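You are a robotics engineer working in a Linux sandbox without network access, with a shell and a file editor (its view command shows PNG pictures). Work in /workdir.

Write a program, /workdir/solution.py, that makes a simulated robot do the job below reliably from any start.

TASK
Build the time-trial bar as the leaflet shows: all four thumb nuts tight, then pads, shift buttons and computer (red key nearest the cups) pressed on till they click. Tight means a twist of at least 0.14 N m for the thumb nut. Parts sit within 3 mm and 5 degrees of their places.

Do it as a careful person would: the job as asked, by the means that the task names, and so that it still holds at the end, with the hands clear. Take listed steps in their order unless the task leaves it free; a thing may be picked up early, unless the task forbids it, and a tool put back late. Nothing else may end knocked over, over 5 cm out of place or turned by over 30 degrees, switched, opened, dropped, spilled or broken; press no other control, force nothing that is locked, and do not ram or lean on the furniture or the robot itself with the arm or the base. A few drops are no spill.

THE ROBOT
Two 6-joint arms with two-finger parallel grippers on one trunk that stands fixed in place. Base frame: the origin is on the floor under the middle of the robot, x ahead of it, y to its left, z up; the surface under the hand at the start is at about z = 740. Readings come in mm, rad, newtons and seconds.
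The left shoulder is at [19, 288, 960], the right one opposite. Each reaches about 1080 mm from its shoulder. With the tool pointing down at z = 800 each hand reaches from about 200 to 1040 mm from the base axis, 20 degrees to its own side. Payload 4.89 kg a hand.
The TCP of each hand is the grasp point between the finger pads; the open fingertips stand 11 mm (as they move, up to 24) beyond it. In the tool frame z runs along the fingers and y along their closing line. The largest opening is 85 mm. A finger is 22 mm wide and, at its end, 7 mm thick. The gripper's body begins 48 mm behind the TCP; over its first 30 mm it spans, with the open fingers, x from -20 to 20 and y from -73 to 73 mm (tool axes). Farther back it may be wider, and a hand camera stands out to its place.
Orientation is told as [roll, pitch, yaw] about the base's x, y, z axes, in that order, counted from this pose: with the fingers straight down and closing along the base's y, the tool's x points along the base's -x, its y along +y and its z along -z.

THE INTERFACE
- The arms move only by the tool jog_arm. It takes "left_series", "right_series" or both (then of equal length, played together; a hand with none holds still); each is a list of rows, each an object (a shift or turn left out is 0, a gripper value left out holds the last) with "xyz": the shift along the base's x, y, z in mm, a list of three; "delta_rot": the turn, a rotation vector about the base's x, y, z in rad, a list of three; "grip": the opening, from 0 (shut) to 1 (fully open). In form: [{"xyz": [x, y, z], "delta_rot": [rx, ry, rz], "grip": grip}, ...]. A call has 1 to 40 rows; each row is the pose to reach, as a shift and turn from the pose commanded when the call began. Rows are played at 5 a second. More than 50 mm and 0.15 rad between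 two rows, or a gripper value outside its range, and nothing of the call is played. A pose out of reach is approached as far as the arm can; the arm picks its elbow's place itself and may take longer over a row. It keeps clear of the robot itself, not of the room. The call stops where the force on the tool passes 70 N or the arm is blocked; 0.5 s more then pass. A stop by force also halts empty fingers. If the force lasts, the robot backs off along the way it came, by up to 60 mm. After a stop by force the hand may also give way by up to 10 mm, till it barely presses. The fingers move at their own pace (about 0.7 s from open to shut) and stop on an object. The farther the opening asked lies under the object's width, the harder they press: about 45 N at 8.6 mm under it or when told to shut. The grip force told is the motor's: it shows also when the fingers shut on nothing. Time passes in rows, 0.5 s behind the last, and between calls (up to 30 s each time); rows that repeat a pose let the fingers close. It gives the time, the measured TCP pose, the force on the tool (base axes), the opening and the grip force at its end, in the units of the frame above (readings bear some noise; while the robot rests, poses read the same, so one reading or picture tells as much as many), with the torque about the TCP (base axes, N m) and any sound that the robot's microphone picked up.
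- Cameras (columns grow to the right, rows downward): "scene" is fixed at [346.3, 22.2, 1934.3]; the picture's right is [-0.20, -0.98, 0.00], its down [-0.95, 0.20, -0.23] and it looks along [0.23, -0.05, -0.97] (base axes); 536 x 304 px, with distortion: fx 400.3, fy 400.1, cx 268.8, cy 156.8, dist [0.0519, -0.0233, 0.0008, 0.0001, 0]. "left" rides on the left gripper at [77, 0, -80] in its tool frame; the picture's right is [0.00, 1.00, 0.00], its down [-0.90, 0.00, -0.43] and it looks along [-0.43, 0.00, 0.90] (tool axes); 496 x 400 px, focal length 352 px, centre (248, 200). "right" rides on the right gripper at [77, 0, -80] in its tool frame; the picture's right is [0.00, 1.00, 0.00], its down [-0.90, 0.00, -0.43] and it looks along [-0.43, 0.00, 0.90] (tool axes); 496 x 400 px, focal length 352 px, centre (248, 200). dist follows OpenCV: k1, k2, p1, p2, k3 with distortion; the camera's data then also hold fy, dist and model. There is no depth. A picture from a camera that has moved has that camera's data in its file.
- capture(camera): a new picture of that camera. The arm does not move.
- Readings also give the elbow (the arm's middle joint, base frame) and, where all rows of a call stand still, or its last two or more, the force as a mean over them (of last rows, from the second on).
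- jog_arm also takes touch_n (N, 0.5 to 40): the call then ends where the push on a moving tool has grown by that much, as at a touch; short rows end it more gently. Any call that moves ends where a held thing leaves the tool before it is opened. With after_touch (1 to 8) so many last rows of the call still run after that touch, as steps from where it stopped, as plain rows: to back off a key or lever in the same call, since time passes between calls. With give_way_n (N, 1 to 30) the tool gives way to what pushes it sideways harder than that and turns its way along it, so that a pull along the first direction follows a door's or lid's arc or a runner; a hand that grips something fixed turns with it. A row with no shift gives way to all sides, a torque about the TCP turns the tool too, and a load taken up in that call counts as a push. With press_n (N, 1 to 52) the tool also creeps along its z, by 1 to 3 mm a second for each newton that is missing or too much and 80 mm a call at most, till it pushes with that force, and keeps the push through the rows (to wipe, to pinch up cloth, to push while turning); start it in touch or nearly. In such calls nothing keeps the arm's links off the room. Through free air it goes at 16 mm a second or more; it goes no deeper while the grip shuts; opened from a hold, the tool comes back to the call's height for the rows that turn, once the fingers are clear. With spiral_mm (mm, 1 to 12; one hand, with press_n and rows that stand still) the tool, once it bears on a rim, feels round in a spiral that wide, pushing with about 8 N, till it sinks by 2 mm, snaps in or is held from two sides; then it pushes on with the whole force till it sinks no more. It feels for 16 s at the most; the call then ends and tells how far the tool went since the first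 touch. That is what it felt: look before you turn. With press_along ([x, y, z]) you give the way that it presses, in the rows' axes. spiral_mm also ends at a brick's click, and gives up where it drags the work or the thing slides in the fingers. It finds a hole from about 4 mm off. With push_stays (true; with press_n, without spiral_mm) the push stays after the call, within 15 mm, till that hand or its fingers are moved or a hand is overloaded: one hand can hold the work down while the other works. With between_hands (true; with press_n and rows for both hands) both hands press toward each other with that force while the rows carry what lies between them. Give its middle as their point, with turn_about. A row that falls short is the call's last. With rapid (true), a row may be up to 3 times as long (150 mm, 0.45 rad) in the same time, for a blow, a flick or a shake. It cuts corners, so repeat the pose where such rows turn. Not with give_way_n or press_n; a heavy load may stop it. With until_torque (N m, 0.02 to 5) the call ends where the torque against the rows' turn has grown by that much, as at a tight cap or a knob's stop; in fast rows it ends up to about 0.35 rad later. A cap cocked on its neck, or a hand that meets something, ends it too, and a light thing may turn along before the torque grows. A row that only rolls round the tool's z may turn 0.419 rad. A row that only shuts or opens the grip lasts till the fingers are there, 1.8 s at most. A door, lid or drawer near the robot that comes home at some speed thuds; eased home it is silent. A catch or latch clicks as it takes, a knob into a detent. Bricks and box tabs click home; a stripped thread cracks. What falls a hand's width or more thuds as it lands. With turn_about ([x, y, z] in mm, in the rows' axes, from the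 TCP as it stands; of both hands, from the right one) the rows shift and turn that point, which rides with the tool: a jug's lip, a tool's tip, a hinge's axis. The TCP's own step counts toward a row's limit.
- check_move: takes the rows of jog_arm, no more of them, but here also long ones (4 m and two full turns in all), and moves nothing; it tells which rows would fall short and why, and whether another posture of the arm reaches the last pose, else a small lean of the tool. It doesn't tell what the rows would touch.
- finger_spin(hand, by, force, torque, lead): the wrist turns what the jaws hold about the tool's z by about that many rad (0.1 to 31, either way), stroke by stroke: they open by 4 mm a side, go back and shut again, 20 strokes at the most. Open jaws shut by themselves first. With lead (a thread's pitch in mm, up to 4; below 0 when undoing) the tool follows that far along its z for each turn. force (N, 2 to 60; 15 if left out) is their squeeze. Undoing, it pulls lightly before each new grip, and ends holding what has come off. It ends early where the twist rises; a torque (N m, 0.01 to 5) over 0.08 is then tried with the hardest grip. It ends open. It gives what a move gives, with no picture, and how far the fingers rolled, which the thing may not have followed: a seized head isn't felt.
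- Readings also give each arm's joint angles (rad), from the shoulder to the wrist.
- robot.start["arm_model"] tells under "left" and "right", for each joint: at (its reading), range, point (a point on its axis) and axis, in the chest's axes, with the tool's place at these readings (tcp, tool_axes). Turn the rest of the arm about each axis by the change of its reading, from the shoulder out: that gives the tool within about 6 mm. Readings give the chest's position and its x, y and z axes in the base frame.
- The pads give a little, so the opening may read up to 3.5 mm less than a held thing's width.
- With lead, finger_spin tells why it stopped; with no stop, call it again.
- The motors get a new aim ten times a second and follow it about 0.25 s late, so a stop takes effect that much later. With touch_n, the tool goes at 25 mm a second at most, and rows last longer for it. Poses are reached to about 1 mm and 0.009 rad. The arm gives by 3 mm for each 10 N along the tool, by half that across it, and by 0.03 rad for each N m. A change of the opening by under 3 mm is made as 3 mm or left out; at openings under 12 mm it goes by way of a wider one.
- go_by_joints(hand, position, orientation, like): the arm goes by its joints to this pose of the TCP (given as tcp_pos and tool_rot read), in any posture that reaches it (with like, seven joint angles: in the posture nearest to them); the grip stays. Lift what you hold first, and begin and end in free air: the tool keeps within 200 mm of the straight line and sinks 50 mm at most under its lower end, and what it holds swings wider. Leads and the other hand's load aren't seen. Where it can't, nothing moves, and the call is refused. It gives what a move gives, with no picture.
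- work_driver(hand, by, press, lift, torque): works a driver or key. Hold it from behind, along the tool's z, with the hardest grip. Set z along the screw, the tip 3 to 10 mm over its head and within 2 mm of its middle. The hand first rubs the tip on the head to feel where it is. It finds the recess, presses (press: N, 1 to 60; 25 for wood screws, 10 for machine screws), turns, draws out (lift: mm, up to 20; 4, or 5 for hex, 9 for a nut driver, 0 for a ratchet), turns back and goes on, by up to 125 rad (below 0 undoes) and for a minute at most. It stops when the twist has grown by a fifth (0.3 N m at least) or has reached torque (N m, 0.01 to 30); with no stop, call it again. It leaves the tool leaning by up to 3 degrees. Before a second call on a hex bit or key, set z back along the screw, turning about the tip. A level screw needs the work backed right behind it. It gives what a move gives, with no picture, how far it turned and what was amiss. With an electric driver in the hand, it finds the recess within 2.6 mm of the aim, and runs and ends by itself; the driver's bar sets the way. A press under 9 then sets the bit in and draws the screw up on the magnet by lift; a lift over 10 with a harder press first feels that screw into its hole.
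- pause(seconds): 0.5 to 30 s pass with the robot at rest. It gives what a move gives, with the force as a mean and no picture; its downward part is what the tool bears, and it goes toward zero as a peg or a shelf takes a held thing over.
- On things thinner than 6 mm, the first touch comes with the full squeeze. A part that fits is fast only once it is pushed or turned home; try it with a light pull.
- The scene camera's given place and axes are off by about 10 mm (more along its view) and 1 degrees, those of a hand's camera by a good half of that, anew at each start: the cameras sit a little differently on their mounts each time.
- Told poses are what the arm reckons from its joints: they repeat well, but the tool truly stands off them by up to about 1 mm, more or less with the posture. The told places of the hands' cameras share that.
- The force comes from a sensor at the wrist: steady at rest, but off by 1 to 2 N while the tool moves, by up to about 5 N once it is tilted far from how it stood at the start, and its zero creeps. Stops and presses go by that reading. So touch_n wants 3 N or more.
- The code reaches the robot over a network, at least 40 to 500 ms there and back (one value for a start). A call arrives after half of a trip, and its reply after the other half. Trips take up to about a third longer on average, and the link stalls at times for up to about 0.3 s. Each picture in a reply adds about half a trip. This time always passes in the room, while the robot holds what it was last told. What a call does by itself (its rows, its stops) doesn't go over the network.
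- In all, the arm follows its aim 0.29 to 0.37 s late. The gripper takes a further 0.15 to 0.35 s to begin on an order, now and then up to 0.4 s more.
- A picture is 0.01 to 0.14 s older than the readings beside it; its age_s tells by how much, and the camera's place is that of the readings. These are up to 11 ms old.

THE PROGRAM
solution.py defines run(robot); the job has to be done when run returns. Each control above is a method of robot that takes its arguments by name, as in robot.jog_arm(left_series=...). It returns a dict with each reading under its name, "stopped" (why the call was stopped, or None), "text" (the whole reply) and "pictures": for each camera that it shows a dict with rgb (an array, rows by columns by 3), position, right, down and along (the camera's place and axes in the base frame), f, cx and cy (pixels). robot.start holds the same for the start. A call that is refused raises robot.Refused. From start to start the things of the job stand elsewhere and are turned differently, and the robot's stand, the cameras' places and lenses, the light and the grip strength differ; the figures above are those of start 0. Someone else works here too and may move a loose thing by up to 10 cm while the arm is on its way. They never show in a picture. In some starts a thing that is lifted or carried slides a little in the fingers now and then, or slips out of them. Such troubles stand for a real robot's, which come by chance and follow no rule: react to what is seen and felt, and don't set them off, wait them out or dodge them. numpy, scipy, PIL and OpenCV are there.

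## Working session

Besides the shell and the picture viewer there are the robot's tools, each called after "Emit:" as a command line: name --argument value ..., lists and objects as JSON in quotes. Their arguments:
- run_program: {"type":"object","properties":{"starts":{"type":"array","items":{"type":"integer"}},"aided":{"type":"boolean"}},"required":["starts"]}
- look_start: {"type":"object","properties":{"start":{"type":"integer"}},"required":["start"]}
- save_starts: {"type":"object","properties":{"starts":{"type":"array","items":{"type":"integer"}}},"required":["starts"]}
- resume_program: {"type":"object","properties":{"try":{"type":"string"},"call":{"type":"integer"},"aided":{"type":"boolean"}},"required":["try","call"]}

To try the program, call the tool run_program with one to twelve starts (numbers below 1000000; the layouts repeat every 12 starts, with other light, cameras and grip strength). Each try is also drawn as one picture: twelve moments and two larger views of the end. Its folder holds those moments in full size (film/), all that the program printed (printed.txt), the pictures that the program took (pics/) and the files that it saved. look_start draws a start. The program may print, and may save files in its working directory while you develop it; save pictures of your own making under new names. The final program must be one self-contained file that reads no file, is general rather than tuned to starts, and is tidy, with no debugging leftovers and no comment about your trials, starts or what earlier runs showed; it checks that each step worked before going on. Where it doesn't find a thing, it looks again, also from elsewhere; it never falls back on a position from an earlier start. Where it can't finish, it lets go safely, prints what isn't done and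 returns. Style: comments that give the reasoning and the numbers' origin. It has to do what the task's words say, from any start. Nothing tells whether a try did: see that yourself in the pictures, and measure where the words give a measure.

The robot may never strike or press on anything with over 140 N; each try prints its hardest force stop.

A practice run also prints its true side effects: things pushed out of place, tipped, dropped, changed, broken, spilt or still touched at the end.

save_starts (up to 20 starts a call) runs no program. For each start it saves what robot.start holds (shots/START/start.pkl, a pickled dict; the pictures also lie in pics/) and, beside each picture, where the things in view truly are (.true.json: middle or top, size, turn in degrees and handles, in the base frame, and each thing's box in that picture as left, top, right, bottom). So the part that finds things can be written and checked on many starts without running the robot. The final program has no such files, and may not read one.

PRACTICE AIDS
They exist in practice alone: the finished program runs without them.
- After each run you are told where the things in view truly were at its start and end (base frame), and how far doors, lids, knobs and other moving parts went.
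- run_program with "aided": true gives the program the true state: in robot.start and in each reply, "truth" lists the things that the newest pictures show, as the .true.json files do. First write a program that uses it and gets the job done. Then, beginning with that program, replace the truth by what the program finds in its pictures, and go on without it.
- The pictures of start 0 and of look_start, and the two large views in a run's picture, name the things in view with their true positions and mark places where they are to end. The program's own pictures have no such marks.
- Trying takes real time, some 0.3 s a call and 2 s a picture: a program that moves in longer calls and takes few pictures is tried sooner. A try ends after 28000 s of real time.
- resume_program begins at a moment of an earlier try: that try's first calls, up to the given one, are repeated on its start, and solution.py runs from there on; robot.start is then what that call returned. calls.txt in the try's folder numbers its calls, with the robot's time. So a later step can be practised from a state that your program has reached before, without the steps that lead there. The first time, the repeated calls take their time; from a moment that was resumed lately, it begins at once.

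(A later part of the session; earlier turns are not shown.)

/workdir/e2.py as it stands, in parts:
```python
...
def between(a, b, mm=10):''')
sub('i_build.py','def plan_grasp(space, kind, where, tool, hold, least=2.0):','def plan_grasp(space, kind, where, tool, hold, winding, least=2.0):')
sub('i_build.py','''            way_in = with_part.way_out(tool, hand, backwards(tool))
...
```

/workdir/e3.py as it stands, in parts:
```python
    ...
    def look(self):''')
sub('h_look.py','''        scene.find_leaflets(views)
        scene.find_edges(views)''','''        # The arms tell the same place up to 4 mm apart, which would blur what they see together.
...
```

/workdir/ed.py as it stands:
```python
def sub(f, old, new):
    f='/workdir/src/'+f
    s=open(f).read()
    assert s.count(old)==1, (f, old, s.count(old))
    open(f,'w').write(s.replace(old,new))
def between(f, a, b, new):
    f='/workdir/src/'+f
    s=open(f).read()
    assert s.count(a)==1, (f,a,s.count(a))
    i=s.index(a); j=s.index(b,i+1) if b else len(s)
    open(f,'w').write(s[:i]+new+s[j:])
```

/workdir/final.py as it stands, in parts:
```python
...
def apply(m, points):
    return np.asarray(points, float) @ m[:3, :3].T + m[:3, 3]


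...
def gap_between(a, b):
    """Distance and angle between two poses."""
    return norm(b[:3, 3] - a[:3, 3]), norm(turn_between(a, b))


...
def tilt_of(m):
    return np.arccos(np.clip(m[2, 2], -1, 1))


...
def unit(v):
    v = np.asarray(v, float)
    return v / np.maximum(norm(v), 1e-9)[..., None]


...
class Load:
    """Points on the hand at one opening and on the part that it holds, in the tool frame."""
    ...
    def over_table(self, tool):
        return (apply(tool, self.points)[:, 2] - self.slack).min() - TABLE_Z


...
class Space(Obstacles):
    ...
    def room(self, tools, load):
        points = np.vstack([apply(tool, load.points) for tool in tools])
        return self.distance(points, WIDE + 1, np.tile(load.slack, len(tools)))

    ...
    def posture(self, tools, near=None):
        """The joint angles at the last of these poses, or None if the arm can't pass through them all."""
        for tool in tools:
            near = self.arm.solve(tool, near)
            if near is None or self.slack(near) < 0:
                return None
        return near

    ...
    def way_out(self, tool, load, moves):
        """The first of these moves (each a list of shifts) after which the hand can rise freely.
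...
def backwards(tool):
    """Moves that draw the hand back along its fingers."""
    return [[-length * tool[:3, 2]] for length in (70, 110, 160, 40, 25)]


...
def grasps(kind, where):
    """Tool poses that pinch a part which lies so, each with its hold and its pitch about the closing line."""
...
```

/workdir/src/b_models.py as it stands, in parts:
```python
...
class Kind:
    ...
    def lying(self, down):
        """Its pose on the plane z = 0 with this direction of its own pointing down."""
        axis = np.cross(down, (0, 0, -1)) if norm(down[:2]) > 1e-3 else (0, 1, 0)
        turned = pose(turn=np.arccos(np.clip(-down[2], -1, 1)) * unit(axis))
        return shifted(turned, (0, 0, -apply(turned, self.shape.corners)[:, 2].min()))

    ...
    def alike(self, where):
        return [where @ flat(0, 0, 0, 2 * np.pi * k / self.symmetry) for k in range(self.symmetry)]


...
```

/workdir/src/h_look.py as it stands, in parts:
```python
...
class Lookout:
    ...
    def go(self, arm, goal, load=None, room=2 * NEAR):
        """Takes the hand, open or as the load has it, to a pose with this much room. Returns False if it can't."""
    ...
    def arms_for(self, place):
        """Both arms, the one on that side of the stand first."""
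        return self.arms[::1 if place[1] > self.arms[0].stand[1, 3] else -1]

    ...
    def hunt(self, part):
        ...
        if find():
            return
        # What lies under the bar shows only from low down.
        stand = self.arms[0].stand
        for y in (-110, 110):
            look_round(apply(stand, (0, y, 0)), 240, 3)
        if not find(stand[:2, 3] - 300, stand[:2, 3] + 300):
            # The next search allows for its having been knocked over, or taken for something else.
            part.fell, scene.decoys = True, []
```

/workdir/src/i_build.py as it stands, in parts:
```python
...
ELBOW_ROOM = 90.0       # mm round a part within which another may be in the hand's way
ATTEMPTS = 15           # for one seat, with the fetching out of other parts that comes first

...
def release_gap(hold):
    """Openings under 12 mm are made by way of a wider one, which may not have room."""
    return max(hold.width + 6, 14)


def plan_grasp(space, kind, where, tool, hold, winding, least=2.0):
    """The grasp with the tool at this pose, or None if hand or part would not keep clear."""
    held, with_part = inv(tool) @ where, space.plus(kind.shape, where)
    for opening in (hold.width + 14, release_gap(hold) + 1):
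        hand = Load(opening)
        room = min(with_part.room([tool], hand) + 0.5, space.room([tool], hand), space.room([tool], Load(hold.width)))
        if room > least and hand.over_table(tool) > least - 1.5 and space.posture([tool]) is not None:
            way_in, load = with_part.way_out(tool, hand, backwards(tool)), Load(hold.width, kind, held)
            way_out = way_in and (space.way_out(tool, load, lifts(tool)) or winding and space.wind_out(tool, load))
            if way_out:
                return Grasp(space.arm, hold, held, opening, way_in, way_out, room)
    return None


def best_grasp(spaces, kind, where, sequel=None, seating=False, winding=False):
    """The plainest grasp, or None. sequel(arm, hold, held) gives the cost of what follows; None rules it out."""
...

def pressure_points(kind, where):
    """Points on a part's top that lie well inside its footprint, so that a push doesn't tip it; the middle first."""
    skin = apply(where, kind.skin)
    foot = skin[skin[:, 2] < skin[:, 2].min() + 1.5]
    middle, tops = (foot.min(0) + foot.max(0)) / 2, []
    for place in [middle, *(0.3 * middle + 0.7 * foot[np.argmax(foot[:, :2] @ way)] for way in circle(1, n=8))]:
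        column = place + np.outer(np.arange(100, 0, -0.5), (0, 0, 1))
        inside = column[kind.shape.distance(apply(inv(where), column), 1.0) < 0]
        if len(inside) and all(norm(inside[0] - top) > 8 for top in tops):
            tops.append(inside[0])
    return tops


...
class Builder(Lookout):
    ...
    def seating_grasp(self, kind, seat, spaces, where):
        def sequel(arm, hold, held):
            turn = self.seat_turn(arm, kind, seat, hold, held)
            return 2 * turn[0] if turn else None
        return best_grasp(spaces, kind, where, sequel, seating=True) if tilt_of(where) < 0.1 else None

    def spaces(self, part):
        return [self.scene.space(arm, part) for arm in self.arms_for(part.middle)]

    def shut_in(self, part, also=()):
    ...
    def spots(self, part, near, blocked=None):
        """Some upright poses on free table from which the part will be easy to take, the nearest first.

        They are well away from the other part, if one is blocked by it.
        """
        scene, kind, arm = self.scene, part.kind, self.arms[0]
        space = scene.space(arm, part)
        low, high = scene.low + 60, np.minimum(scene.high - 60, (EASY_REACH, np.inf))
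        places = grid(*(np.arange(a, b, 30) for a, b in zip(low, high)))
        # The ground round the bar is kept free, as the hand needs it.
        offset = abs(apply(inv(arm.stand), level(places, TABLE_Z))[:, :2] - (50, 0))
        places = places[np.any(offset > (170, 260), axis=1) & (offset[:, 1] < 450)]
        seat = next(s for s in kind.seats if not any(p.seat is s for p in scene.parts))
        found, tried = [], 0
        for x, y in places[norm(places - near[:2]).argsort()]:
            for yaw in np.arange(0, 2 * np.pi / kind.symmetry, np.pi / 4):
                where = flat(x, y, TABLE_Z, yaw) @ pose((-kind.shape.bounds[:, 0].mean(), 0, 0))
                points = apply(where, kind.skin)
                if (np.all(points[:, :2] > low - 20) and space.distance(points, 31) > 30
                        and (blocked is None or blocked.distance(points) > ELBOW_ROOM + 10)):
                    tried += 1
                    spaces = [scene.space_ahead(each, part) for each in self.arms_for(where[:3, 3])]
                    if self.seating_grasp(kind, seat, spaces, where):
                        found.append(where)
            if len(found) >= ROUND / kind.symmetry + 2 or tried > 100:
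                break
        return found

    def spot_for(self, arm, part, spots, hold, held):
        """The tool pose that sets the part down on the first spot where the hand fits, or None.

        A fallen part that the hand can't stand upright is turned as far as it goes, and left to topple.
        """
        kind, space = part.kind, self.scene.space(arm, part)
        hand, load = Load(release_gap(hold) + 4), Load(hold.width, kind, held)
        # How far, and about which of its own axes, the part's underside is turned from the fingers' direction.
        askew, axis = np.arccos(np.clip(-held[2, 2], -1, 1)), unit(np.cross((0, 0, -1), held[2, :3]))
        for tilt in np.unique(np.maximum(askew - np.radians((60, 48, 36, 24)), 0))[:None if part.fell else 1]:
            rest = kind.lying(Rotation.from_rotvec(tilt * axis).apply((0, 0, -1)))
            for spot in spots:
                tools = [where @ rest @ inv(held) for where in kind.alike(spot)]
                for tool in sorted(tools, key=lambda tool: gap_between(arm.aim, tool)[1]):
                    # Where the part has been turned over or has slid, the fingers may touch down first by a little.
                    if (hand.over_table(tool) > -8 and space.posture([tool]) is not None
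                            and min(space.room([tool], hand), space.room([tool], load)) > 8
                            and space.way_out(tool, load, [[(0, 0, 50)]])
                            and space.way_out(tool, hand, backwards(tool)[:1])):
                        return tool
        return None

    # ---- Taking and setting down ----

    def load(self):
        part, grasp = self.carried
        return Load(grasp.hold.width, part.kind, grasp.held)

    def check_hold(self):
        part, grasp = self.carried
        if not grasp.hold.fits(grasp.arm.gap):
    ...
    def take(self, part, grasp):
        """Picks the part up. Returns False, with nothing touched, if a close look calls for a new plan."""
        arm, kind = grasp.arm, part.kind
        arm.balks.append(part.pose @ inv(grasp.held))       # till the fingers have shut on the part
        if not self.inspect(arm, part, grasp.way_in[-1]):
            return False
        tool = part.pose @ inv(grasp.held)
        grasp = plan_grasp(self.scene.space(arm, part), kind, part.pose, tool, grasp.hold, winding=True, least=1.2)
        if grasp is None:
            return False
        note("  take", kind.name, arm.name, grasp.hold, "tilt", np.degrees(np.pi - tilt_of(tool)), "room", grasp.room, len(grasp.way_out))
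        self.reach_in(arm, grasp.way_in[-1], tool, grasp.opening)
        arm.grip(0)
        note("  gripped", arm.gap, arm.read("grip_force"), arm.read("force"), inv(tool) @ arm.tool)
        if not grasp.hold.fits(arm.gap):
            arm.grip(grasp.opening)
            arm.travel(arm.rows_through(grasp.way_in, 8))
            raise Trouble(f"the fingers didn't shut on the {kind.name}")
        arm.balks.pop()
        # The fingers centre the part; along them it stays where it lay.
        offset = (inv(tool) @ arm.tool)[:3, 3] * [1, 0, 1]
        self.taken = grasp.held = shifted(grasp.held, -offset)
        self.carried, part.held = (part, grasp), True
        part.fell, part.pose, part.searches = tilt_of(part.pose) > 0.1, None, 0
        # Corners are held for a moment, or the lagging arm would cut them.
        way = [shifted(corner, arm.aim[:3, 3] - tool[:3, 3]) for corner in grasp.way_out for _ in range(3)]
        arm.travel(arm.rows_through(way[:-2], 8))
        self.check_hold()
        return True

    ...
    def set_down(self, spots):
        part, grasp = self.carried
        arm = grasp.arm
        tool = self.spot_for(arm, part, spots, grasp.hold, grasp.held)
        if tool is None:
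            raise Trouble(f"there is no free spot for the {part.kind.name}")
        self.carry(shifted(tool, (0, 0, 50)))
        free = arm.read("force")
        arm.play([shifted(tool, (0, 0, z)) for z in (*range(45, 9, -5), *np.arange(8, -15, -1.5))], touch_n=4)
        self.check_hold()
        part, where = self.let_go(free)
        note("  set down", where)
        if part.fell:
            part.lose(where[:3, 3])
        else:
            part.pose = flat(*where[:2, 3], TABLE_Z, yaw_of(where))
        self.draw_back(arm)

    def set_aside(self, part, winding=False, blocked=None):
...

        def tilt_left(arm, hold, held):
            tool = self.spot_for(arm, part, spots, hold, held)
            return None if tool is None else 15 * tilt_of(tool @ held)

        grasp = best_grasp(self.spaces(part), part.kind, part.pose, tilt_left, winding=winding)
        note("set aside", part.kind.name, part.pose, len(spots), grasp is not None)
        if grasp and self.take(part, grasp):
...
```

```bash
cd /workdir && cat ed.py dev.py dry.py exp_camp.py wrapper.py make.py camp.py; ls runs | tail -20
```

```text
def sub(f, old, new):
    f='/workdir/src/'+f
    s=open(f).read()
    assert s.count(old)==1, (f, old, s.count(old))
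    open(f,'w').write(s.replace(old,new))
def between(f, a, b, new):
    f='/workdir/src/'+f
    s=open(f).read()
    assert s.count(a)==1, (f,a,s.count(a))
    i=s.index(a); j=s.index(b,i+1) if b else len(s)
    open(f,'w').write(s[:i]+new+s[j:])
import pickle,time,glob,os
for _f in sorted(glob.glob('/workdir/src/*.py')): exec(compile(open(_f).read(),_f,'exec'))
np.set_printoptions(precision=2,suppress=True,linewidth=160)
rad=np.radians;deg=np.degrees
def fmt(T): return f"{T[:3,3].round(2)} {deg(Rotation.from_matrix(T[:3,:3]).as_euler('xyz')).round(2)}"
def overlay(v,items,sc=2,crop=False,g=.7,flip=True):
    im=cv2.resize((255*(v.rgb[:,:,::-1]/255.)**g).astype(np.uint8),None,fx=sc,fy=sc,interpolation=cv2.INTER_CUBIC);al=[]
    for sh,T in items:
        idx,_=sh.edges_seen(apply(inv(T),v.camera[:3,3]));uv=(v.project(apply(T,sh.points[idx]))+.5)*sc-.5;al.append(uv)
        for a in uv:
            if abs(a).max()<1e4: cv2.circle(im,(int(a[0]*8),int(a[1]*8)),6,(0,255,0),-1,cv2.LINE_AA,3)
    if crop:
        uv=np.vstack(al);lo=np.maximum(uv.min(0)-30,0).astype(int);hi=(uv.max(0)+30).astype(int);im=im[lo[1]:hi[1],lo[0]:hi[0]]
    return np.ascontiguousarray(im[::-1,::-1]) if flip else im
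def stack(rows,f='/workdir/v/a.png'):
    R=[]
    for r in rows:
        H=max(i.shape[0] for i in r);R.append(np.hstack([cv2.copyMakeBorder(i,0,H-i.shape[0],0,4,0) for i in r]))
    W=max(i.shape[1] for i in R);cv2.imwrite(f,np.vstack([cv2.copyMakeBorder(i,0,4,0,W-i.shape[1],0) for i in R]))
def sheet(ims,cols,f='/workdir/v/a.png'): stack([ims[i:i+cols] for i in range(0,len(ims),cols)],f)
def truth_pose(t):
    kind={'tall red riser':'red riser','short silver riser':'silver riser','blue bridge':'bridge','bar extension':'extension','white arm cup':'cup','thumb nut':'thumb nut','grey arm pad':'pad','orange shift button':'shift button','bike computer':'computer'}.get(t['name'])
    if kind is None: return None,None
    T=flat(*t['centre'][:2],740,rad(t['yaw']+90))@pose(({'bridge':-33,'extension':-62}.get(kind,0),0,0))
    return kind,T
def toolat(x,y,z,yaw=0,pitch=0): return pose((x,y,z),Rotation.from_euler('xyz',(0,-pitch,yaw)).as_matrix()@DOWN)
class FakeArm:
    def __init__(s): s.gap=85;s.camera_error=np.eye(4);s.offset=np.zeros(3)

KIND={k.name:k for k in KINDS}
SHAPES={k.name:k.shape for k in KINDS}

_T0=time.time();_R=[None]
class Rec:
    def __init__(s,r): s.r=r;s.start=r.start;s.n=0;s.Refused=r.Refused;s.t=0;_R[0]=s
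    def __getattr__(s,k):
        def f(**kw):
            s.n+=1;o=getattr(s.r,k)(**kw);s.t=o.get('time',s.t);s.last=o;return o
        return f
def _f(x):
    if isinstance(x,np.ndarray) and x.shape==(4,4): return fmt(x)
    if isinstance(x,(float,np.floating)): return f'{x:.2f}'
    if isinstance(x,Hold): return f'hold{np.round(x.centre).tolist()}'
    if isinstance(x,tuple): return ' '.join(map(_f,x))
    return str(x)[:110]
def note(*a):
    line=(f'[{_R[0].n} {_R[0].t:.0f}s] ' if _R[0] else '')+' '.join(map(_f,a))
    if _R[0]: open('log.txt','a').write(line+'\n')
    else: print(line)
def keep(view,items,tag):
    if _R[0]: cv2.imwrite(f'k{_R[0].n:04d}_{tag}.jpg',overlay(view,items,sc=1.5))
def state(b):
    sc=b.scene
    return dict(model=b.arms[0].robot.start['arm_model'],chest={k:b.arms[0].robot.start[k] for k in('chest position','chest axes')},lens=[a.lens for a in b.arms],stand=[a.stand for a in b.arms],err=[a.camera_error for a in b.arms],bias=[a.tcp_bias for a in b.arms],offset=[a.offset for a in b.arms],
      parts=[(p.pose,None if p.seat is None else [i for i,s in enumerate(p.kind.seats) if s is p.seat][0],p.last) for p in sc.parts],leaflets=[T for _,T in sc.leaflets],walls=[b.corners for b,_ in sc.walls],clutter=[b.corners for b,_ in sc.clutter],low=sc.low,high=sc.high,
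      parked={a.name:[s.corners for s in bd.solids] for a,(bd,_) in sc.parked.items()},busy=b.busy and b.busy.name)
def checkpoint(b):
    import resource;note("  rss",resource.getrusage(0).ru_maxrss//1024)
    if _R[0]: pickle.dump(state(b),open(f'cp{_R[0].n}.pkl','wb'))
def restore(b,s):
    sc=b.scene;I=np.eye(4)
    for a,S,e in zip(b.arms,s['stand'],s['err']): a.stand=S;a.camera_error=e
    for a,e in zip(b.arms,s.get('offset',())): a.offset=e
    for a,e in zip(b.arms,s.get('bias',())): a.tcp_bias=e;a.aim=a.tool
    for p,(T,i,last) in zip(sc.parts,s['parts']): p.pose=T;p.seat=None if i is None else p.kind.seats[i];p.last=last
    sc.leaflets=[(LEAFLET,T) for T in s['leaflets']];sc.walls=[(Body([np.where((c<500)&(np.ptp(c[:,1])<1500)&(np.arange(3)==0),-2000,c)]),I) for c in s['walls']];sc.clutter=[(Body([c]),I) for c in s['clutter']];sc.low=s['low'];sc.high=s['high']
    for a in b.arms:
        if a.name in s.get('parked',{}): sc.parked[a]=(Body(s['parked'][a.name]),I)
        if s.get('busy')==a.name: b.busy=a
def resumed(robot,f):
    s=pickle.load(open(f,'rb'));r=Rec(robot);r.start=dict(robot.start);r.start['arm_model']=s['model'];r.start.update(s['chest']);r.start['pictures']=dict(zip(('left','right'),s['lens']));r.n=int(f.split('cp')[-1][:-4])
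    return r,s
def main(robot):
    if 'left' in (robot.start.get('pictures') or {}) and 'scene' in robot.start['pictures']: return run(Rec(robot))
    r,s=resumed(robot,'/workdir/'+open('/workdir/resume.txt').read().strip())
    def survey(b): restore(b,s)
    Builder.survey=survey
    run(r)
# kinematic dry run with routes, from the first checkpoint of a run
from sv import *
import dev,sys
WORLDS={0:('024_start24',64),1:('024_start25',66),2:('024_start38',67),3:('024_start27',65),4:('024_start40',62),5:('025_start29',67),6:('025_start30',63),7:('025_start31',64),8:('024_start32',65),9:('024_start45',62),10:('024_start46',62),11:('025_start35',79)}
def setarm(arm,T,gap=None,near=None):
    q=arm.solve(T,near);r=dict(arm.reading);j=np.array(r[arm.name+'_joint angles'],float)
    assert q is not None,fmt(T)
    j[arm.turning]=q;r[arm.name+'_joint angles']=j;r[arm.name+'_tcp_pos']=T[:3,3];r[arm.name+'_tool_rot']=Rotation.from_matrix(T[:3,:3]@DOWN).as_euler('xyz');r['stopped']=None
    if gap is not None: r[arm.name+'_finger_gap']=gap
    arm.reading=r;arm.aim=T;arm.tcp_bias=np.zeros(3)
def kinematic(b,verbose=False):
    st=dict(rows=0,detours=0,none=0);b.st=st
    def note(*a):
        if 'detour' in a[0]: st['detours']+=1;st['none']+=a[1] is None
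        if verbose or 'TROUBLE' in a[0] or 'drag' in a[0]: print('   ',*map(dev._f,a),flush=True)
    dev.note=note;dev.checkpoint=lambda b:None;dev.keep=lambda *a:None
    for arm in b.arms:
        def play(poses,arm=arm,**o):
            for p in poses: setarm(arm,p,None,arm.joints)
            st['rows']+=len(poses)
        def grip(g,arm=arm): arm.reading=dict(arm.reading);arm.reading[arm.name+'_finger_gap']=g or b.width
        arm.play=play;arm.grip=grip;arm.reaches=lambda r:True;arm.look=lambda arm=arm:Sight(arm,arm.tool,arm.gap);arm.relax=lambda f:None
        setarm(arm,tool_down((300,280*arm.side,1200)),85)
    b.busy=None;b.width=0
    for arm in b.arms: b.park(arm)
    def inspect(arm,part,first=None):
        if not b.look_at(b.arms[::arm.side],part.kind.shape,part.pose,part,220,[],first): raise Trouble('no look')
        return True
    take=b.take
    def take2(p,g):
        b.width=g.hold.width
        if g.room<4 or len(g.way_out)>1 or not g.hold.seats or tilt_of(g.held)<2.8 or g.arm is not b.arms_for(p.middle)[0]: print(f'[{p.kind.name} {g.arm.name} {np.round(g.hold.centre).tolist()} t{180-deg(tilt_of(p.pose@inv(g.held))):.0f} r{g.room:.1f}]',end='',flush=True)
        return take(p,g)
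    def put_on(seat,turned):
        p,g=b.carried;b.carry(g.arm.stand@at_height(turned,p.kind.hover)@inv(g.held));g.arm.play([g.arm.stand@turned@inv(g.held)]);b.let_go(0);b.draw_back(g.arm);p.seat=seat;print('.',end='',flush=True)
    def set_down(spots):
        p,g=b.carried;T=b.spot_for(g.arm,p,spots,g.hold,g.held)
        if T is None: raise Trouble('no spot')
        b.carry(shifted(T,(0,0,50)));g.arm.play([T]);p,w=b.let_go(0);p.pose=w;b.draw_back(g.arm);print('>',end='',flush=True)
    b.inspect,b.take,b.put_on,b.set_down=inspect,take2,put_on,set_down;b.survey=lambda:None
    return b
if __name__=='__main__':
  for n in map(int,sys.argv[1:]):
    b=kinematic(runworld(*WORLDS[n]));t0=time.time();print('==',n,'missing',len(b.scene.missing()),'park',b.arms[0].aim[:3,3],b.scene.high,flush=True)
    v=b.inner_views();print(len(v),len(b.outer_views()),b.st,end=' ')
    try: b.build();b.withdraw()
    except Trouble as e: print('FAIL',e)
    print('   t',round(time.time()-t0),b.st,flush=True)
import sys; sys.path.insert(0,'/workdir')
from dev import *
import dev
def run(robot):
    rng=np.random.default_rng(int(abs(robot.start['left_tcp_pos'][0]*100)));done=set();plain=Builder.carry;dev.print=lambda *a:None;res=[]
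    def carry(b,goal):
        part,g=b.carried;arm=g.arm;to_seat=norm((goal-arm.stand)[:2,3])<230 and goal[2,3]>880
        if part not in done and (to_seat or rng.random()<.2):
            done.add(part)
            rows=next(b.scene.space(arm).routes(goal,b.load()),None)
            if rows and len(rows)>5 and rng.random()<(.5 if 'riser' in part.kind.name else .9):
                k=int(rng.integers(1,len(rows)-2));R=arm.as_rows(rows[:k+3]);R[k]['grip']=min(1,(g.hold.width+12)/85);arm.jog(R)
                note('INJECT',part.kind.name,k,len(rows));res.append(part.kind.name[:3]);raise Trouble('injected drop')
        return plain(b,goal)
    Builder.carry=carry
    hunt=Builder.hunt
    def hunt2(b,part):
        pickle.dump((state(b),[p.fell for p in b.scene.parts],b.scene.parts.index(part)),open(f'hunt{dev._R[0].n}.pkl','wb'));note('HUNT',part.kind.name);hunt(b,part)
    Builder.hunt=hunt2
    fill=Builder.fill
    def fill2(b,kind,seat):
        try: fill(b,kind,seat)
        except Trouble as e:
            note('FAILED',e);res.append('FAIL:'+kind.name)
            if kind.fastening=='stack': raise
    Builder.fill=fill2;dev.ATTEMPTS=11
    dev.main(robot);print(' '.join(res))
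import sys
sys.path.insert(0,'/workdir')
import dev
def run(robot):
    dev.main(robot)
import glob,re,ast,sys
text=''.join(open(f).read() for f in sorted(glob.glob('/workdir/src/*.py')))
lines=[l for l in text.split('\n') if not re.search(r'^\s*(note|keep|checkpoint)\(|: note\(',l)]
text='\n'.join(lines)
# leftovers that only the notes needed
text=text.replace("""        if best:
        if max(best, firm)""","""        if max(best, firm)""")
text=text.replace("belief, fitted = examine(kind.shape, where, views[-1:], self.scene.built(arm, part), (2, 2, 2, 0.02, 0.02, 0.03))","belief, _ = examine(kind.shape, where, views[-1:], self.scene.built(arm, part), (2, 2, 2, 0.02, 0.02, 0.03))")
text=text.replace("            free = self.reach_in(arm, outside, start, 0)","            self.reach_in(arm, outside, start, 0)")
tree=ast.parse(text)
open('/workdir/final.py','w').write(text)
# unused locals / names
for fn in ast.walk(tree):
    if isinstance(fn,ast.FunctionDef):
        st={n.id for n in ast.walk(fn) if isinstance(n,ast.Name) and isinstance(n.ctx,ast.Store)}|{a.arg for a in fn.args.args}
        ld={n.id for n in ast.walk(fn) if isinstance(n,ast.Name) and isinstance(n.ctx,ast.Load)}
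        u=st-ld-{'_','self'}
        if u: print('unused',fn.name,u)
names=[n.name for n in ast.walk(tree) if isinstance(n,(ast.FunctionDef,ast.ClassDef))]+[t.id for n in tree.body if isinstance(n,ast.Assign) for t in ast.walk(n) if isinstance(t,ast.Name) and isinstance(t.ctx,ast.Store)]
for n in names:
    if len(re.findall(r'\b'+n+r'\b',text))<2: print('never used',n)
print(len(text.split('\n')),'lines; longest',max(map(len,text.split('\n'))),'; >120:',sum(len(l)>120 for l in text.split('\n')))
import sys,re,glob
for f in sorted(glob.glob(f'/workdir/runs/{sys.argv[1]}_start*/log.txt')):
    L=open(f).read().split('\n');out=[];cur=None
    for l in L:
        m=re.match(r'\[(\d+) ',l)
        if not m: continue
        if 'DROPPED' in l: cur=[l.split('DROPPED ')[1].split(' [')[0][:3]+m[1]+':'];out.append(cur)
        elif cur is not None:
            for key,c in(('HUNT','H'),('confirm NOT','x'),('confirm','c'),('  set down','s'),('dragged','d'),('FAILED','FAIL'),('TROUBLE injected',''),('TROUBLE','!'),('STEP','.')):
                if key in l: cur.append(c);break
    print(f.split('/')[-2][4:],' '.join(''.join(c).rstrip('.') for c in out))
034_start72
034_start73
034_start77
034_start80
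035_start84
035_start85
035_start89
035_start92
036_start96
036_start97
036_start98
036_start99
037_start100
037_start101
037_start102
037_start103
037_start104
037_start105
037_start106
037_start107
```

```bash
cd /workdir && cat src/c_vision.py; cat t63.py t80.py t84.py; cat seg.sh lg.sh pics.py
```

```text
# ---------------------------------------------------------------------------------------------
# Seeing: shapes are fitted to the edges in pictures
# ---------------------------------------------------------------------------------------------

# Hue and its tolerance in degrees; brightness against the table's. Gloss and shade shift both a lot.
HUES = {"red": (0, 9), "orange": (20, 9), "yellow": (46, 11), "blue": (214, 14)}
GREYS = {"black": (0, 0.5), "dark": (0.35, 0.92), "silver": (0.3, 9), "white": (1.0, 9)}


def ramp(value, zero, one):
    return np.clip((value - zero) / (one - zero), 0, 1)


def grey_levels(change, light):
    """A small change of light in the picture's own levels, so that dark edges count as they do for the eye."""
    return 116 * change / (np.maximum(light.mean(-1), 0) + 0.003) ** 0.55


def to_bytes(image):
    """Values from 0 to 1 as bytes, which take a quarter of the memory."""
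    return (255 * image + 0.5).astype(np.uint8)


@functools.cache
def fingers(gap):
    return Body(finger_solids(gap))


class Sight:
    """What a hand camera has in view from one tool pose. It follows the arm's latest calibration."""

    def __init__(self, arm, tool, gap):
        self.arm, self.gap = arm, gap
        self.told = shifted(tool, -arm.offset)
        self.focal = arm.lens["f"]
        self.centre = np.array([arm.lens["cx"], arm.lens["cy"]]) - 0.5
        self.size = np.array(np.shape(arm.lens["rgb"])[1::-1])

    @property
    def tool(self):
        return shifted(self.told, self.arm.offset)

    @property
    def fingers(self):
        return fingers(round(self.gap)), self.tool

    @property
    def camera(self):
        return self.tool @ CAMERA_MOUNT @ self.arm.camera_error

    def project(self, points):
        """Pixels of points in the base frame; far off the picture for points behind the camera."""
        q = apply(inv(self.camera), points)
        return self.focal * q[..., :2] / np.maximum(q[..., 2:], 1e-2) + self.centre

    def shows(self, points, others=(), grow=1.0):
        """Which points lie in the picture, hidden neither by the fingers nor by the other things."""
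        pixels = self.project(points)
        seen = np.all((pixels > 3) & (pixels < self.size - 4), axis=1)
        for shape, where in (self.fingers, *others):
            if seen.any():
                back = inv(where)
                seen[seen] = ~shape.hides(apply(back, points[seen]), apply(back, self.camera[:3, 3]), grow)
        return seen

    def share(self, shape, where, others):
        """How much of the shape is in the picture and not hidden by other things."""
        return self.shows(apply(where, shape.points[::1 + len(shape.points) // 40]), others).mean()


class View(Sight):
    """One picture of a hand camera."""

    def __init__(self, picture, arm):
        axes = Rotation.from_matrix(np.array([picture["right"], picture["down"], picture["along"]]).T)
        super().__init__(arm, pose(picture["position"] + arm.offset, axes.as_matrix()) @ inv(CAMERA_MOUNT), arm.gap)
        self.rgb = np.asarray(picture["rgb"])
        # Blur acts on light, not on stored values: only in linear light does an edge keep its place.
        self.light = cv2.GaussianBlur((self.rgb.astype(np.float32) / 255) ** 2.2, (0, 0), 0.6)
        # Most of a picture is smooth, so its median contrast is the grain; edges are judged against that.
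        rows = self.light[::4]
        self.grain = max(1.0, np.median(grey_levels(norm(rows[:, 2:] - rows[:, :-2]) / 2, rows[:, 1:-1])))
        self.tints = {}

    def clear_of(self, things):
        """A mask of the pixels that show neither the fingers nor any of these things."""
        mask = np.ones(self.rgb.shape[:2], np.uint8)
        for shape, where in (self.fingers, *things):
            to_camera = inv(self.camera) @ where
            for solid in shape.solids:
                q = apply(to_camera, solid.corners)
                if (q[:, 2] > 5).any():
                    pixels = self.focal * q[:, :2] / np.maximum(q[:, 2:], 5) + self.centre
                    cv2.fillConvexPoly(mask, cv2.convexHull(pixels.round().astype(np.int32)), 0)
        return cv2.erode(mask, np.ones((7, 7)), borderValue=0)

    def tone(self):
        """The picture with the grey of the table, which fills most of it, scaled to 1."""
        image = self.light ** (1 / 2.2)
        pixels = image[160::2, ::2].reshape(-1, 3)      # below the fingers
        value = pixels.mean(1)
        return image / np.maximum(np.median(pixels[value >= 0.6 * np.percentile(value, 80)], axis=0), 0.05)

    def tint(self, colour):
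        """How well each pixel has this colour, from 0 to 1."""
        if colour not in self.tints:
            hue, saturation, value = cv2.split(cv2.cvtColor(self.tone, cv2.COLOR_RGB2HSV))
            if colour in HUES:
                middle, half_width = HUES[colour]
                off = abs((hue - middle + 180) % 360 - 180)
                tint = ramp(off, half_width + 6, half_width) * ramp(saturation, 0.2, 0.35) * ramp(value, 0.1, 0.2)
            elif colour in GREYS:
                low, high = GREYS[colour]
                tint = ramp(value, low - 0.12, low) * ramp(value, high + 0.12, high) * ramp(saturation * value, 0.25, 0.15)
            else:
                tint = self.bare()
            self.tints[colour] = to_bytes(tint)
        return self.tints[colour] / np.float32(255)

    def bare(self):
        """A mask of the pixels that show bare table: wide smooth patches of its grey, and shade."""
        image = cv2.GaussianBlur(np.log(self.tone + 0.15), (0, 0), 1.0)
        slope = sum(cv2.Sobel(image, -1, *order, scale=1 / 8) ** 2 for order in ((0, 1), (1, 0))).mean(2) ** 0.5
        value = self.tone.mean(2)
        smooth = (slope < 0.025) & (value > 0.3) & (np.ptp(self.tone, axis=2) < 0.2)
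        labels, count = ndimage.label(ndimage.binary_erosion(smooth, border_value=1))
        wide = (np.bincount(labels.ravel()) > 500) & (ndimage.mean(value, labels, np.arange(count + 1)) < 1.19)
        return ndimage.binary_dilation((labels > 0) & (wide[labels] | (value < 0.8)), iterations=2)

    def sample(self, image, pixels):
        pixels = np.clip(pixels, -5, 5000).astype(np.float32)
        return cv2.remap(image, pixels[..., 0], pixels[..., 1], cv2.INTER_CUBIC, borderMode=cv2.BORDER_REPLICATE)


class EdgeMatch:
    """A shape's visible edge points in one view, each with the picture's edge next to it."""

    def __init__(self, view, shape, where, others, reach):
        self.view = view
        index, outline = shape.edges_seen(apply(inv(where), view.camera[:3, 3]))
        seen = view.shows(apply(where, shape.points[index]), others)
        index, self.outline = index[seen], outline[seen]
        self.points, self.is_mark = shape.points[index], shape.is_mark[index]
        self.count = len(index)
        if not self.count:
            return
        pixels = view.project(apply(where, self.points))
        step = view.project(apply(where, self.points + 0.1 * shape.tangents[index])) - pixels
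        self.normals = unit(step[:, ::-1] * [-1, 1])
        self.length = 10 * norm(step) * shape.lengths[index]                # in pixels
        self.tolerance = np.maximum(1.3, shape.tolerance * view.focal / norm(apply(where, self.points) - view.camera[:3, 3]))
        offsets = np.arange(-reach - 1.5, reach + 1.51, 0.5)
        # Three profiles side by side even out the grain.
        aside = unit(step) * np.clip(self.length / 3, 0.7, 1.5)[:, None]
        profile = sum(view.sample(view.light, (pixels + k * aside)[:, None] + offsets[:, None] * self.normals[:, None])
                      for k in (-1, 0, 1)) / 3
        rise = profile[:, 2:] - profile[:, :-2]
        slope, offsets = norm(rise), offsets[2:-2]
        contrast = grey_levels(slope, profile[:, 1:-1])[:, 1:-1] / view.grain
        peaks = (slope[:, 1:-1] >= slope[:, 2:]) & (slope[:, 1:-1] > slope[:, :-2])
        merit = peaks * np.minimum(contrast, 20) * np.exp(-0.7 * (offsets / reach) ** 2)
        rows, k = np.arange(self.count), merit.argmax(1)
        a, b, c = (slope[rows, k + i] for i in range(3))
        self.offset = offsets[k] + np.clip(0.25 * (a - c) / np.minimum(a - 2 * b + c, -1e-9), -0.25, 0.25)
        self.found = pixels + self.offset[:, None] * self.normals
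        # Grain alone makes peaks of up to three times its median.
        self.strength = ramp(contrast[rows, k], 2.5, 7) * peaks[rows, k]
        self.polarity = np.sign(rise[rows, k + 1].sum(1))

    def linearised(self, where, about):
        """Misses along the normals, and their change with a small move of the shape and of the camera."""
        to_camera = inv(self.view.camera) @ where
        q = apply(to_camera, self.points)
        miss = np.einsum("ij,ij->i", self.view.project(apply(where, self.points)) - self.found, self.normals)
        by_q = np.c_[self.normals, -np.einsum("ij,ij->i", self.normals, q[:, :2]) / q[:, 2]]
        by_q *= self.view.focal / q[:, 2:]
        by_point = by_q @ (to_camera @ about)[:3, :3]
        return miss, np.c_[by_point, np.cross(apply(inv(about), self.points), by_point)], -np.c_[by_q, np.cross(q, by_q)]


# How far a pose on the table may differ from its guess, along and about x, y, z (mm, rad).
ON_TABLE = (30, 30, 0.7, 0.003, 0.003, 0.5)
LEANING = (30, 30, 15, 0.4, 0.4, 0.5)
VIEW_NOISE = 0.5        # px: the told pose of each single view is off by about that
EDGE_NOISE = 1.0        # px for 3 px of edge; above their scatter, since neighbours err together


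def fit(shape, guess, views, others=(), freedom=ON_TABLE, reaches=(6, 3, 2, 1.5), about=np.eye(4), calibrate=False):
    """The pose near the guess at which the shape's edges lie best on those of the pictures.

    The freedom counts along and about the axes of about, a pose in the shape's frame.
    With calibrate, the error of the camera's mount is solved for too. Returns the pose and the
    edge matches of the last round.
    """
    where, matches = guess, []
    for reach in reaches:
        matches = [m for m in (EdgeMatch(v, shape, where, others, reach) for v in views) if m.count]
        if not matches:
            break
        # Unknowns: pose (6), camera mount (6), a shift of all edges to their dark side, a shift per view.
        blocks = []
        for i, m in enumerate(matches):
            miss, by_pose, by_camera = m.linearised(where, about)
            by_view = np.zeros((m.count, 2 * len(matches)))
            by_view[:, 2 * i:2 * i + 2] = m.normals
            weight = m.strength * np.minimum(m.length / 3, 1.5) / EDGE_NOISE ** 2
            blocks.append(np.c_[miss, weight, by_pose, by_camera, m.polarity, by_view])
        table = np.vstack(blocks)
        miss, weight, jacobian = table[:, 0], table[:, 1], table[:, 2:]
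        spread = np.r_[freedom, np.array([10, 10, 10, 0.02, 0.02, 0.02]) * (1 if calibrate else 1e-6), 0.3,
                       np.full(2 * len(matches), VIEW_NOISE / 4 if len(matches) > 1 else 1e-4)]
        so_far = inv(guess @ about) @ where @ about
        drift = np.zeros(len(spread))
        drift[:6] = np.r_[so_far[:3, 3], turn_between(np.eye(4), so_far)]
        x = np.zeros(len(spread))
        for _ in range(6):
            w = weight / (1 + ((miss + jacobian @ x) / (reach / 3)) ** 2)
            x = -np.linalg.solve(jacobian.T @ (jacobian * w[:, None]) + np.diag(spread ** -2.0),
                                 jacobian.T @ (w * miss) + drift / spread ** 2)
        where = squared(where @ about @ pose(x[:3], x[3:6]) @ inv(about))
        if calibrate:
            views[0].arm.camera_error = views[0].arm.camera_error @ pose(x[6:9], x[9:12])
    return where, matches


def support(matches):
    """The share of the visible outline and marks that has an edge of the picture on it."""
    hit = total = 0.0
    for m in matches:
        length = m.length * (m.outline | m.is_mark)
        hit += (length * m.strength * (abs(m.offset) < m.tolerance)).sum()
        total += length.sum()
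    return hit / max(total, 20.0)
from drops import *
dev.note=lambda *a:None
ims=[];extra=[];ps=None
for s,i,d,b,part,views in cases(map(int,sys.argv[2:])):
    if s!=ps: extra=[];ps=s
    for k,T in extra:
        q=next(p for p in b.scene.parts if p.kind is k and p.pose is None and p is not part);q.pose=T
    t0=time.time();bel,where=b.scene.find_fallen(part,views,part.last[:2]-300,part.last[:2]+300)
    if where is not None:
        part.pose=where
        if bel>.7: extra.append((part.kind,where))
        v=best_views(views,part.kind.shape,part.pose,b.scene.shapes(views[0].arm,part),1)[0]
        h=28 if part.kind.radius<15 else 70
        ims.append(label(cv2.resize(crop(v,[(part.kind.shape,part.pose)],part.middle,h,3 if h<30 else 2),(170,170)),f'{s}/{i} {bel:.2f}'))
        print(s,i,d['kind'],f'{bel:.2f}',(inv(b.arms[0].stand)@np.r_[part.middle,1])[:3].round(),int(deg(tilt_of(part.pose))),f'{time.time()-t0:.0f}s',flush=True)
    else: print(s,i,d['kind'],'NONE',flush=True)
sheet(ims,7,f'v/{sys.argv[1]}.png')
from drops import *
def case98():
    run='036_start98';b=runworld(run,0);sc=b.scene;P=lambda n:[p for p in sc.parts if p.kind.name==n]
    for n in('red riser','silver riser','bridge'):
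        for p,s in zip(P(n),KIND[n].seats): p.pose=None;p.seat=s
    e=P('extension');e[0].pose=None;e[0].seat=KIND['extension'].seats[0];part=e[1];part.lose(np.array([620,-60,0]));part.fell=True
    nut=min(P('thumb nut'),key=lambda p:norm(p.middle[:2]-(642,146)));nut.pose=flat(405,160,740)
    R=b.arms[1]
    return b,part,[runview(run,p,R) for p in('417_right','420_right')],[runview(run,p,R) for p in('424_right','427_right')],[runview(run,p,R) for p in('431_right','434_right')]
if __name__=='__main__':
    b,part,v1,v2,v3=case98();sc=b.scene;ims=[]
    t0=time.time();bel,w=sc.find_fallen(part,v1,part.last[:2]-300,part.last[:2]+300);print(bel,fmt(w),time.time()-t0)
    ims+=[overlay(v,[(part.kind.shape,w)],sc=1) for v in v1]
    part.pose=w;m=part.middle;r=part.kind.radius+40
    bel,w=sc.find_fallen(part,v2,m[:2]-r,m[:2]+r);print(bel,fmt(w),time.time()-t0)
    ims+=[overlay(v,[(part.kind.shape,w)],sc=1) for v in v2]
    part.pose=None
    bel,w=sc.find_fallen(part,v1+v2+v3,part.last[:2]-300,part.last[:2]+300);print(bel,fmt(w),time.time()-t0)
    ims+=[overlay(v,[(part.kind.shape,w)],sc=1) for v in v3]
    sheet(ims,3)
from sv import *
import sys
def survey_views(run):
    cp=min(int(f.split('cp')[-1][:-4]) for f in glob.glob(f'runs/{run}/cp*.pkl'));b=runworld(run,cp)
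    return b,[runview(run,p,b.arms[p.endswith('right')]) for c,p in picmap(run).items() if c<=(cp or 96) and c<99]
if __name__=='__main__':
  ims=[]
  for run in ('036_start98','037_start100','037_start105','037_start107'):
    b,views=survey_views(run);arm=b.arms[0];known=b.scene.built(arm);S=arm.stand
    table = TableMap(views, known, (arm.stand[0, 3] + 100, -1200), (REACH_HIGH[0], 1200));print(run)
    for side in (1,-1):
        for score,guess in table.search(*leaflet_corner(side), np.radians(np.arange(-15, 16, 1.5)), 4):
            belief, where = examine(LEAFLET, guess, views, known, reaches=(12, 8, 4, 2))
            print('  ',side,f'{score:.2f} {belief:.2f}',(guess-S)[:2,3].round(),(where-S)[:2,3].round(),round(deg(yaw_of(where))))
    T=shifted(S,(239,-680,0));bel,w=examine(LEAFLET,T,views,known,reaches=(12,8,4,2));bv=best_views(views,LEAFLET,T,known,4);print('  true',bel,colour_share(bv,LEAFLET,w,known))
    ims+=[cv2.resize(overlay(v,[(LEAFLET,w)],sc=1),None,fx=.7,fy=.7) for v in bv]
  sheet(ims,4)
#!/bin/bash
awk -v a=$2 -v b=$3 '{n=substr($1,2)+0} n>=a&&n<=b' runs/$1/log.txt | grep -v "rss\|detour\|held\|line up\|gripped\|lowered\|let go\|injected" | sed 's/  */ /g; s/\[ /[/g; s/ \]/]/g; s/\(\.[0-9]\)[0-9]/\1/g' | cut -c1-${4:-130}; echo
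#!/bin/bash
# compact view of a run's log
grep -E "TROUBLE|SLID|DROPPED|MOVED|drag|confirm|press|spin|felt|set aside|stand (l|r)" runs/$1/log.txt | sed 's/stopped in row [0-9]* ([a-z]* hand)://; s/; the commanded.*//; s/the twist at the wrist rose.*/TW/' | cut -c1-190
from sv import *
import sys
def show(items,cols=5,sc=.62):
    ims=[]
    for run,c in items:
        pm=picmap(run);k=min(pm,key=lambda k:abs(k-c))
        im=cv2.resize(cv2.imread(f'runs/{run}/pics/{pm[k]}.png')[::-1,::-1],None,fx=sc,fy=sc,interpolation=cv2.INTER_AREA);im=(255*(im/255.)**.75).astype(np.uint8);cv2.putText(im,f'{run[9:]}:{k}',(3,14),0,.5,(0,255,255),1);ims.append(im)
    sheet(ims,cols)
if __name__=='__main__':
    r=sys.argv[1];show([(f'{r}_start{a.split(":")[0]}',int(c)) for a in sys.argv[2:] for c in a.split(':')[1].split(',')])
```

```bash
cd /workdir && cat > e100.py <<'EOF'
from ed import *
sub('h_look.py','            part.fell, scene.decoys = True, []','            part.fell, part.searches, scene.decoys = True, part.searches + 1, []')
sub('i_build.py','        self.carried, part.held = (part, grasp), True\n','        self.carried, part.held, part.handled = (part, grasp), True, True\n')
sub('i_build.py','''    for opening in (hold.width + 14, release_gap(hold) + 1):
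''','''    for opening in np.minimum((hold.width + 14, release_gap(hold) + 1), FULL_GAP):
''')
sub('i_build.py','    return max(hold.width + 6, 14)\n','    return np.clip(hold.width + 6, 14, FULL_GAP)\n')
sub('i_build.py','ATTEMPTS = 15 ','ATTEMPTS = 25 ')
between('i_build.py','    def spot_for(self','    # ---- Taking and setting down','''    def spot_for(self, arm, part, spots, hold, held):
        """The cost and the tool pose of setting the part down on the first spot where the hand fits; or None."""
        kind, space = part.kind, self.scene.space(arm, part)
        hand, load = Load(min(release_gap(hold) + 4, FULL_GAP)), Load(hold.width, kind, held)
        for cost, rest, stays in layings(kind, held)[:None if part.fell else 1]:
            for spot in spots:
                tools = [where @ rest @ inv(held) for where in kind.alike(spot)]
                for tool in sorted(tools, key=lambda tool: gap_between(arm.aim, tool)[1]):
                    # Where the part has been turned over or has slid, the fingers may touch down first by a little.
                    if (hand.over_table(tool) > -8 and space.posture([tool]) is not None
                            and min(space.room([tool], hand), space.room([tool], load)) > 8
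                            and space.way_out(tool, load, [[(0, 0, 50)]])
                            and space.way_out(tool, hand, backwards(tool)[:1])
                            and (not stays or can_right(self.spaces(part, tool), kind, tool @ held))):
                        return cost, tool
        return None

''')
sub('i_build.py','''def pressure_points(kind, where):''','''def layings(kind, held):
    """Ways to set down a part that is held so, the best first: cost, pose on the plane z = 0, whether on a flank.

    The fingers lean by 60 degrees at most. A fallen part that doesn't come upright so is turned
    as far as it goes and left to topple, or else stood on its flank for a second go.
    """
    fingers = held[2, :3]
    askew, axis = np.arccos(np.clip(-fingers[2], -1, 1)), unit(np.cross(-TOP, fingers))
    ways = [(15 * tilt, kind.lying(Rotation.from_rotvec(tilt * axis).apply(-TOP)), False)
            for tilt in np.unique(np.maximum(askew - np.radians((60, 48, 36, 24)), 0))]
    flank = kind.flank(fingers)
    if flank is not None and flank @ fingers > 0.5 and fingers[2] > 0:
        ways.append((10, kind.lying(flank), True))
    return sorted(ways, key=lambda way: way[0])


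def can_right(spaces, kind, where):
    """Whether a part on its flank can be pinched with the fingers within 56 degrees of its own downward way."""
    return any(plan_grasp(space, kind, where, tool, hold, False)
               for tool, hold, _ in grasps(kind, where) if tool[:3, 2] @ where[:3, 2] < -0.55 for space in spaces)


def pressure_points(kind, where):''')
sub('i_build.py','''    def spaces(self, part):
        return [self.scene.space(arm, part) for arm in self.arms_for(part.middle)]
''','''    def spaces(self, part, near=None):
        return [self.scene.space(arm, part) for arm in self.arms_for(part.middle if near is None else near[:3, 3])]
''')
sub('i_build.py','''        tool = self.spot_for(arm, part, spots, grasp.hold, grasp.held)
        if tool is None:
''','''        _, tool = self.spot_for(arm, part, spots, grasp.hold, grasp.held) or (None, None)
        if tool is None:
''')
sub('i_build.py','''        def tilt_left(arm, hold, held):
            tool = self.spot_for(arm, part, spots, hold, held)
            return None if tool is None else 15 * tilt_of(tool @ held)

        grasp = best_grasp(self.spaces(part), part.kind, part.pose, tilt_left, winding=winding)
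''','''        def sequel(arm, hold, held):
            found = self.spot_for(arm, part, spots, hold, held)
            return found and found[0]

        grasp = best_grasp(self.spaces(part), part.kind, part.pose, sequel, winding=winding)
''')
sub('i_build.py','''        found, tried = [], 0
''','''        found, tried, count = [], 0, ROUND / kind.symmetry + 2
        if part.fell:
            # Turning a part over takes a far lean, for which the arms have most freedom here.
            near, count = np.array([500, np.copysign(300, near[1])]), 3 * count
''')
sub('i_build.py','            if len(found) >= ROUND / kind.symmetry + 2 or tried > 100:','            if len(found) >= count or tried > 100:')
EOF
python3 e100.py && sed -i 's/p,g=b.carried;T=b.spot_for(g.arm,p,spots,g.hold,g.held)$/p,g=b.carried;T=(b.spot_for(g.arm,p,spots,g.hold,g.held) or (0,None))[1]/' dry.py && cat sv.py && ls runs/037_start10{0,1,6,7}/hunt*.pkl | tr '\n' ' '; python3 camp.py 037
```

```text
from dev import *
import json
def load(n,run='012'):
    d=pickle.load(open(f'/workdir/runs/{run}_start{n}/shots.pkl','rb'))
    arms={'left':FakeArm(),'right':FakeArm()}
    vs=[]
    for h,t,p in d['shots']:
        v=View(p,arms[h]);v.tag=(h,t);vs.append(v)
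    return arms,vs
def truth(n):
    out=[]
    for c in ('scene','left','right'):
        for t in json.load(open(f'/workdir/shots/{n}/pics/000_{c}.true.json'))['things']:
            if not any(u['centre']==t['centre'] for u in out): out.append(t)
    return out
def silhouette(v,things):
    m=np.zeros(v.rgb.shape[:2],np.uint8)
    for sh,T in things:
        for s in sh.solids:
            q=apply(inv(v.camera)@T,s.corners)
            if (q[:,2]>3).sum()<3: continue
            uv=v.focal*q[:,:2]/np.maximum(q[:,2:],3)+v.centre
            cv2.fillConvexPoly(m,cv2.convexHull(uv.round().astype(np.int32)),1)
    return m
def mosaic(vs,h=0,cell=2.,x0=150,x1=1250,y0=-950,y1=750):
    X,Y=np.meshgrid(np.arange(x1,x0,-cell),np.arange(y1,y0,-cell),indexing='ij');P=np.dstack([X,Y,np.full_like(X,740+h)])
    L=[]
    for v in vs:
        uv=v.project(P);m=cv2.dilate(silhouette(v,[v.fingers]),np.ones((9,9)))
        uvf=np.clip(uv,-5,5000).astype(np.float32)
        ok=cv2.remap(1-m,uvf[...,0],uvf[...,1],cv2.INTER_NEAREST)>0
        im=v.sample(v.rgb,uv).astype(np.float32);im[~ok]=np.nan;L.append(im)
    import warnings;warnings.simplefilter('ignore')
    return np.nan_to_num(np.nanmedian(L,0)).astype(np.uint8)[:,:,::-1].copy()
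def runview(run,name,arm,gap=85):
    d=json.load(open(f'/workdir/runs/{run}/pics/{name}.json'));d['rgb']=cv2.imread(f'/workdir/runs/{run}/pics/{name}.png')[:,:,::-1].copy()
    arm.reading=dict(arm.reading);arm.reading[arm.name+'_finger_gap']=gap
    return View(d,arm)
def runworld(run,cp):
    s=pickle.load(open(f'/workdir/runs/{run}/cp{cp}.pkl','rb'));n=int(run.split('start')[1])%12
    class R: start=pickle.load(open(f'/workdir/shots/{n}/start.pkl','rb'))
    R.start['arm_model']=s['model'];R.start.update(s['chest']);R.start['pictures']=dict(zip(('left','right'),s['lens']))
    b=Builder(R);restore(b,s);return b
def picmap(run):
    "call number -> picture name"
    calls=[int(l.split()[0]) for l in open(f'/workdir/runs/{run}/calls.txt') if 'capture' in l]
    names=sorted({os.path.basename(f)[:-5] for f in glob.glob(f'/workdir/runs/{run}/pics/*.json') if not os.path.basename(f).startswith('000')},key=lambda x:int(x.split('_')[0]))
    return dict(zip(calls,names))
runs/037_start100/hunt132.pkl runs/037_start100/hunt163.pkl runs/037_start100/hunt196.pkl runs/037_start100/hunt254.pkl runs/037_start100/hunt318.pkl runs/037_start100/hunt431.pkl runs/037_start100/hunt484.pkl runs/037_start100/hunt527.pkl runs/037_start100/hunt595.pkl runs/037_start100/hunt654.pkl runs/037_start100/hunt801.pkl runs/037_start100/hunt884.pkl runs/037_start101/hunt1084.pkl runs/037_start101/hunt237.pkl runs/037_start101/hunt401.pkl runs/037_start101/hunt432.pkl runs/037_start101/hunt508.pkl runs/037_start101/hunt564.pkl runs/037_start101/hunt595.pkl runs/037_start101/hunt633.pkl runs/037_start101/hunt765.pkl runs/037_start101/hunt849.pkl runs/037_start101/hunt980.pkl runs/037_start106/hunt1043.pkl runs/037_start106/hunt130.pkl runs/037_start106/hunt216.pkl runs/037_start106/hunt331.pkl runs/037_start106/hunt404.pkl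 runs/037_start106/hunt457.pkl runs/037_start106/hunt608.pkl runs/037_start106/hunt683.pkl runs/037_start106/hunt823.pkl runs/037_start106/hunt904.pkl runs/037_start106/hunt936.pkl runs/037_start106/hunt956.pkl runs/037_start106/hunt996.pkl runs/037_start107/hunt137.pkl runs/037_start107/hunt227.pkl runs/037_start107/hunt340.pkl runs/037_start107/hunt374.pkl runs/037_start107/hunt427.pkl runs/037_start107/hunt458.pkl runs/037_start107/hunt591.pkl runs/037_start107/hunt644.pkl runs/037_start107/hunt770.pkl runs/037_start107/hunt875.pkl start100 red130:Hc red161:HcsHc.sHc sil316:Hc..s bri429:Hc ext482:Hxc ext525:Hc.sHc cup652:Hxxx.Hc!Hxxx!!!!!!!!!!FAIL
start101 sil235:Hcd.s.s ext399:HcsHc.s ext506:Hc cup562:Hc cup593:HcdHxcsHc!s.Hxxxx!Hxx!Hxx!!!!!!!!FAIL
start102 red178:Hc sil242:Hc sil302:Hxcs bri387:HcsHcsHcsHc ext542:Hcs.s ext633:Hc cup684:Hc.s cup756:Hc thu841:Hc.H thu986:Hc.s thu1060:HcHc!Hc!!HcHc!FAIL.Hc!Hc pad1343:Hcdd pad1402:Hc.s shi1524:Hcs shi1644:HcdHcFAIL.sHcsHcsHcsHcsHc com1926:Hc
start103 red124:Hc.sHc..s..ss ext384:Hcs.s ext477:Hc com505:HcsHcdsHc cup635:Hc cup666:Hc! cup693:Hc.!! thu766:Hcdsd!Hc thu991:Hc.! thu1055:HcsHc thu1114:HcsHc pad1203:Hc pad1274:Hc shi1342:Hc shi1441:HcsHcsHcsHc.!!!!!!!!!!!FAIL.!sHc
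start104 red135:Hc.s sil241:Hc sil272:Hcs.ssHcs!Hcd!!!!!FAIL
start105 sil186:Hcddds sil300:Hc thu354:Hcs bri425:Hc.s ext524:Hcs pad571:Hc!sHc cup703:Hc thu759:Hc thu790:Hc thu818:Hc.!sHc.sHc.s pad1124:Hxx.HcHc!!!!!!!!!!FAIL shi1424:Hc shi1454:HcsHcsHc.Hc!sHc com1689:HcsHc
start106 red128:Hc sil214:Hc ext329:Hc.s ext402:Hc cup455:Hxxxx cup606:HcHxx.HcHxcHcHc!Hxc!Hxxx!!!!FAIL
start107 red135:Hcs.! sil225:Hc.s bri338:HcsHc ext425:Hc ext456:Hcs.s cup589:Hc cup642:Hxxx!Hxx!Hxx!!!!!!!!FAIL
```

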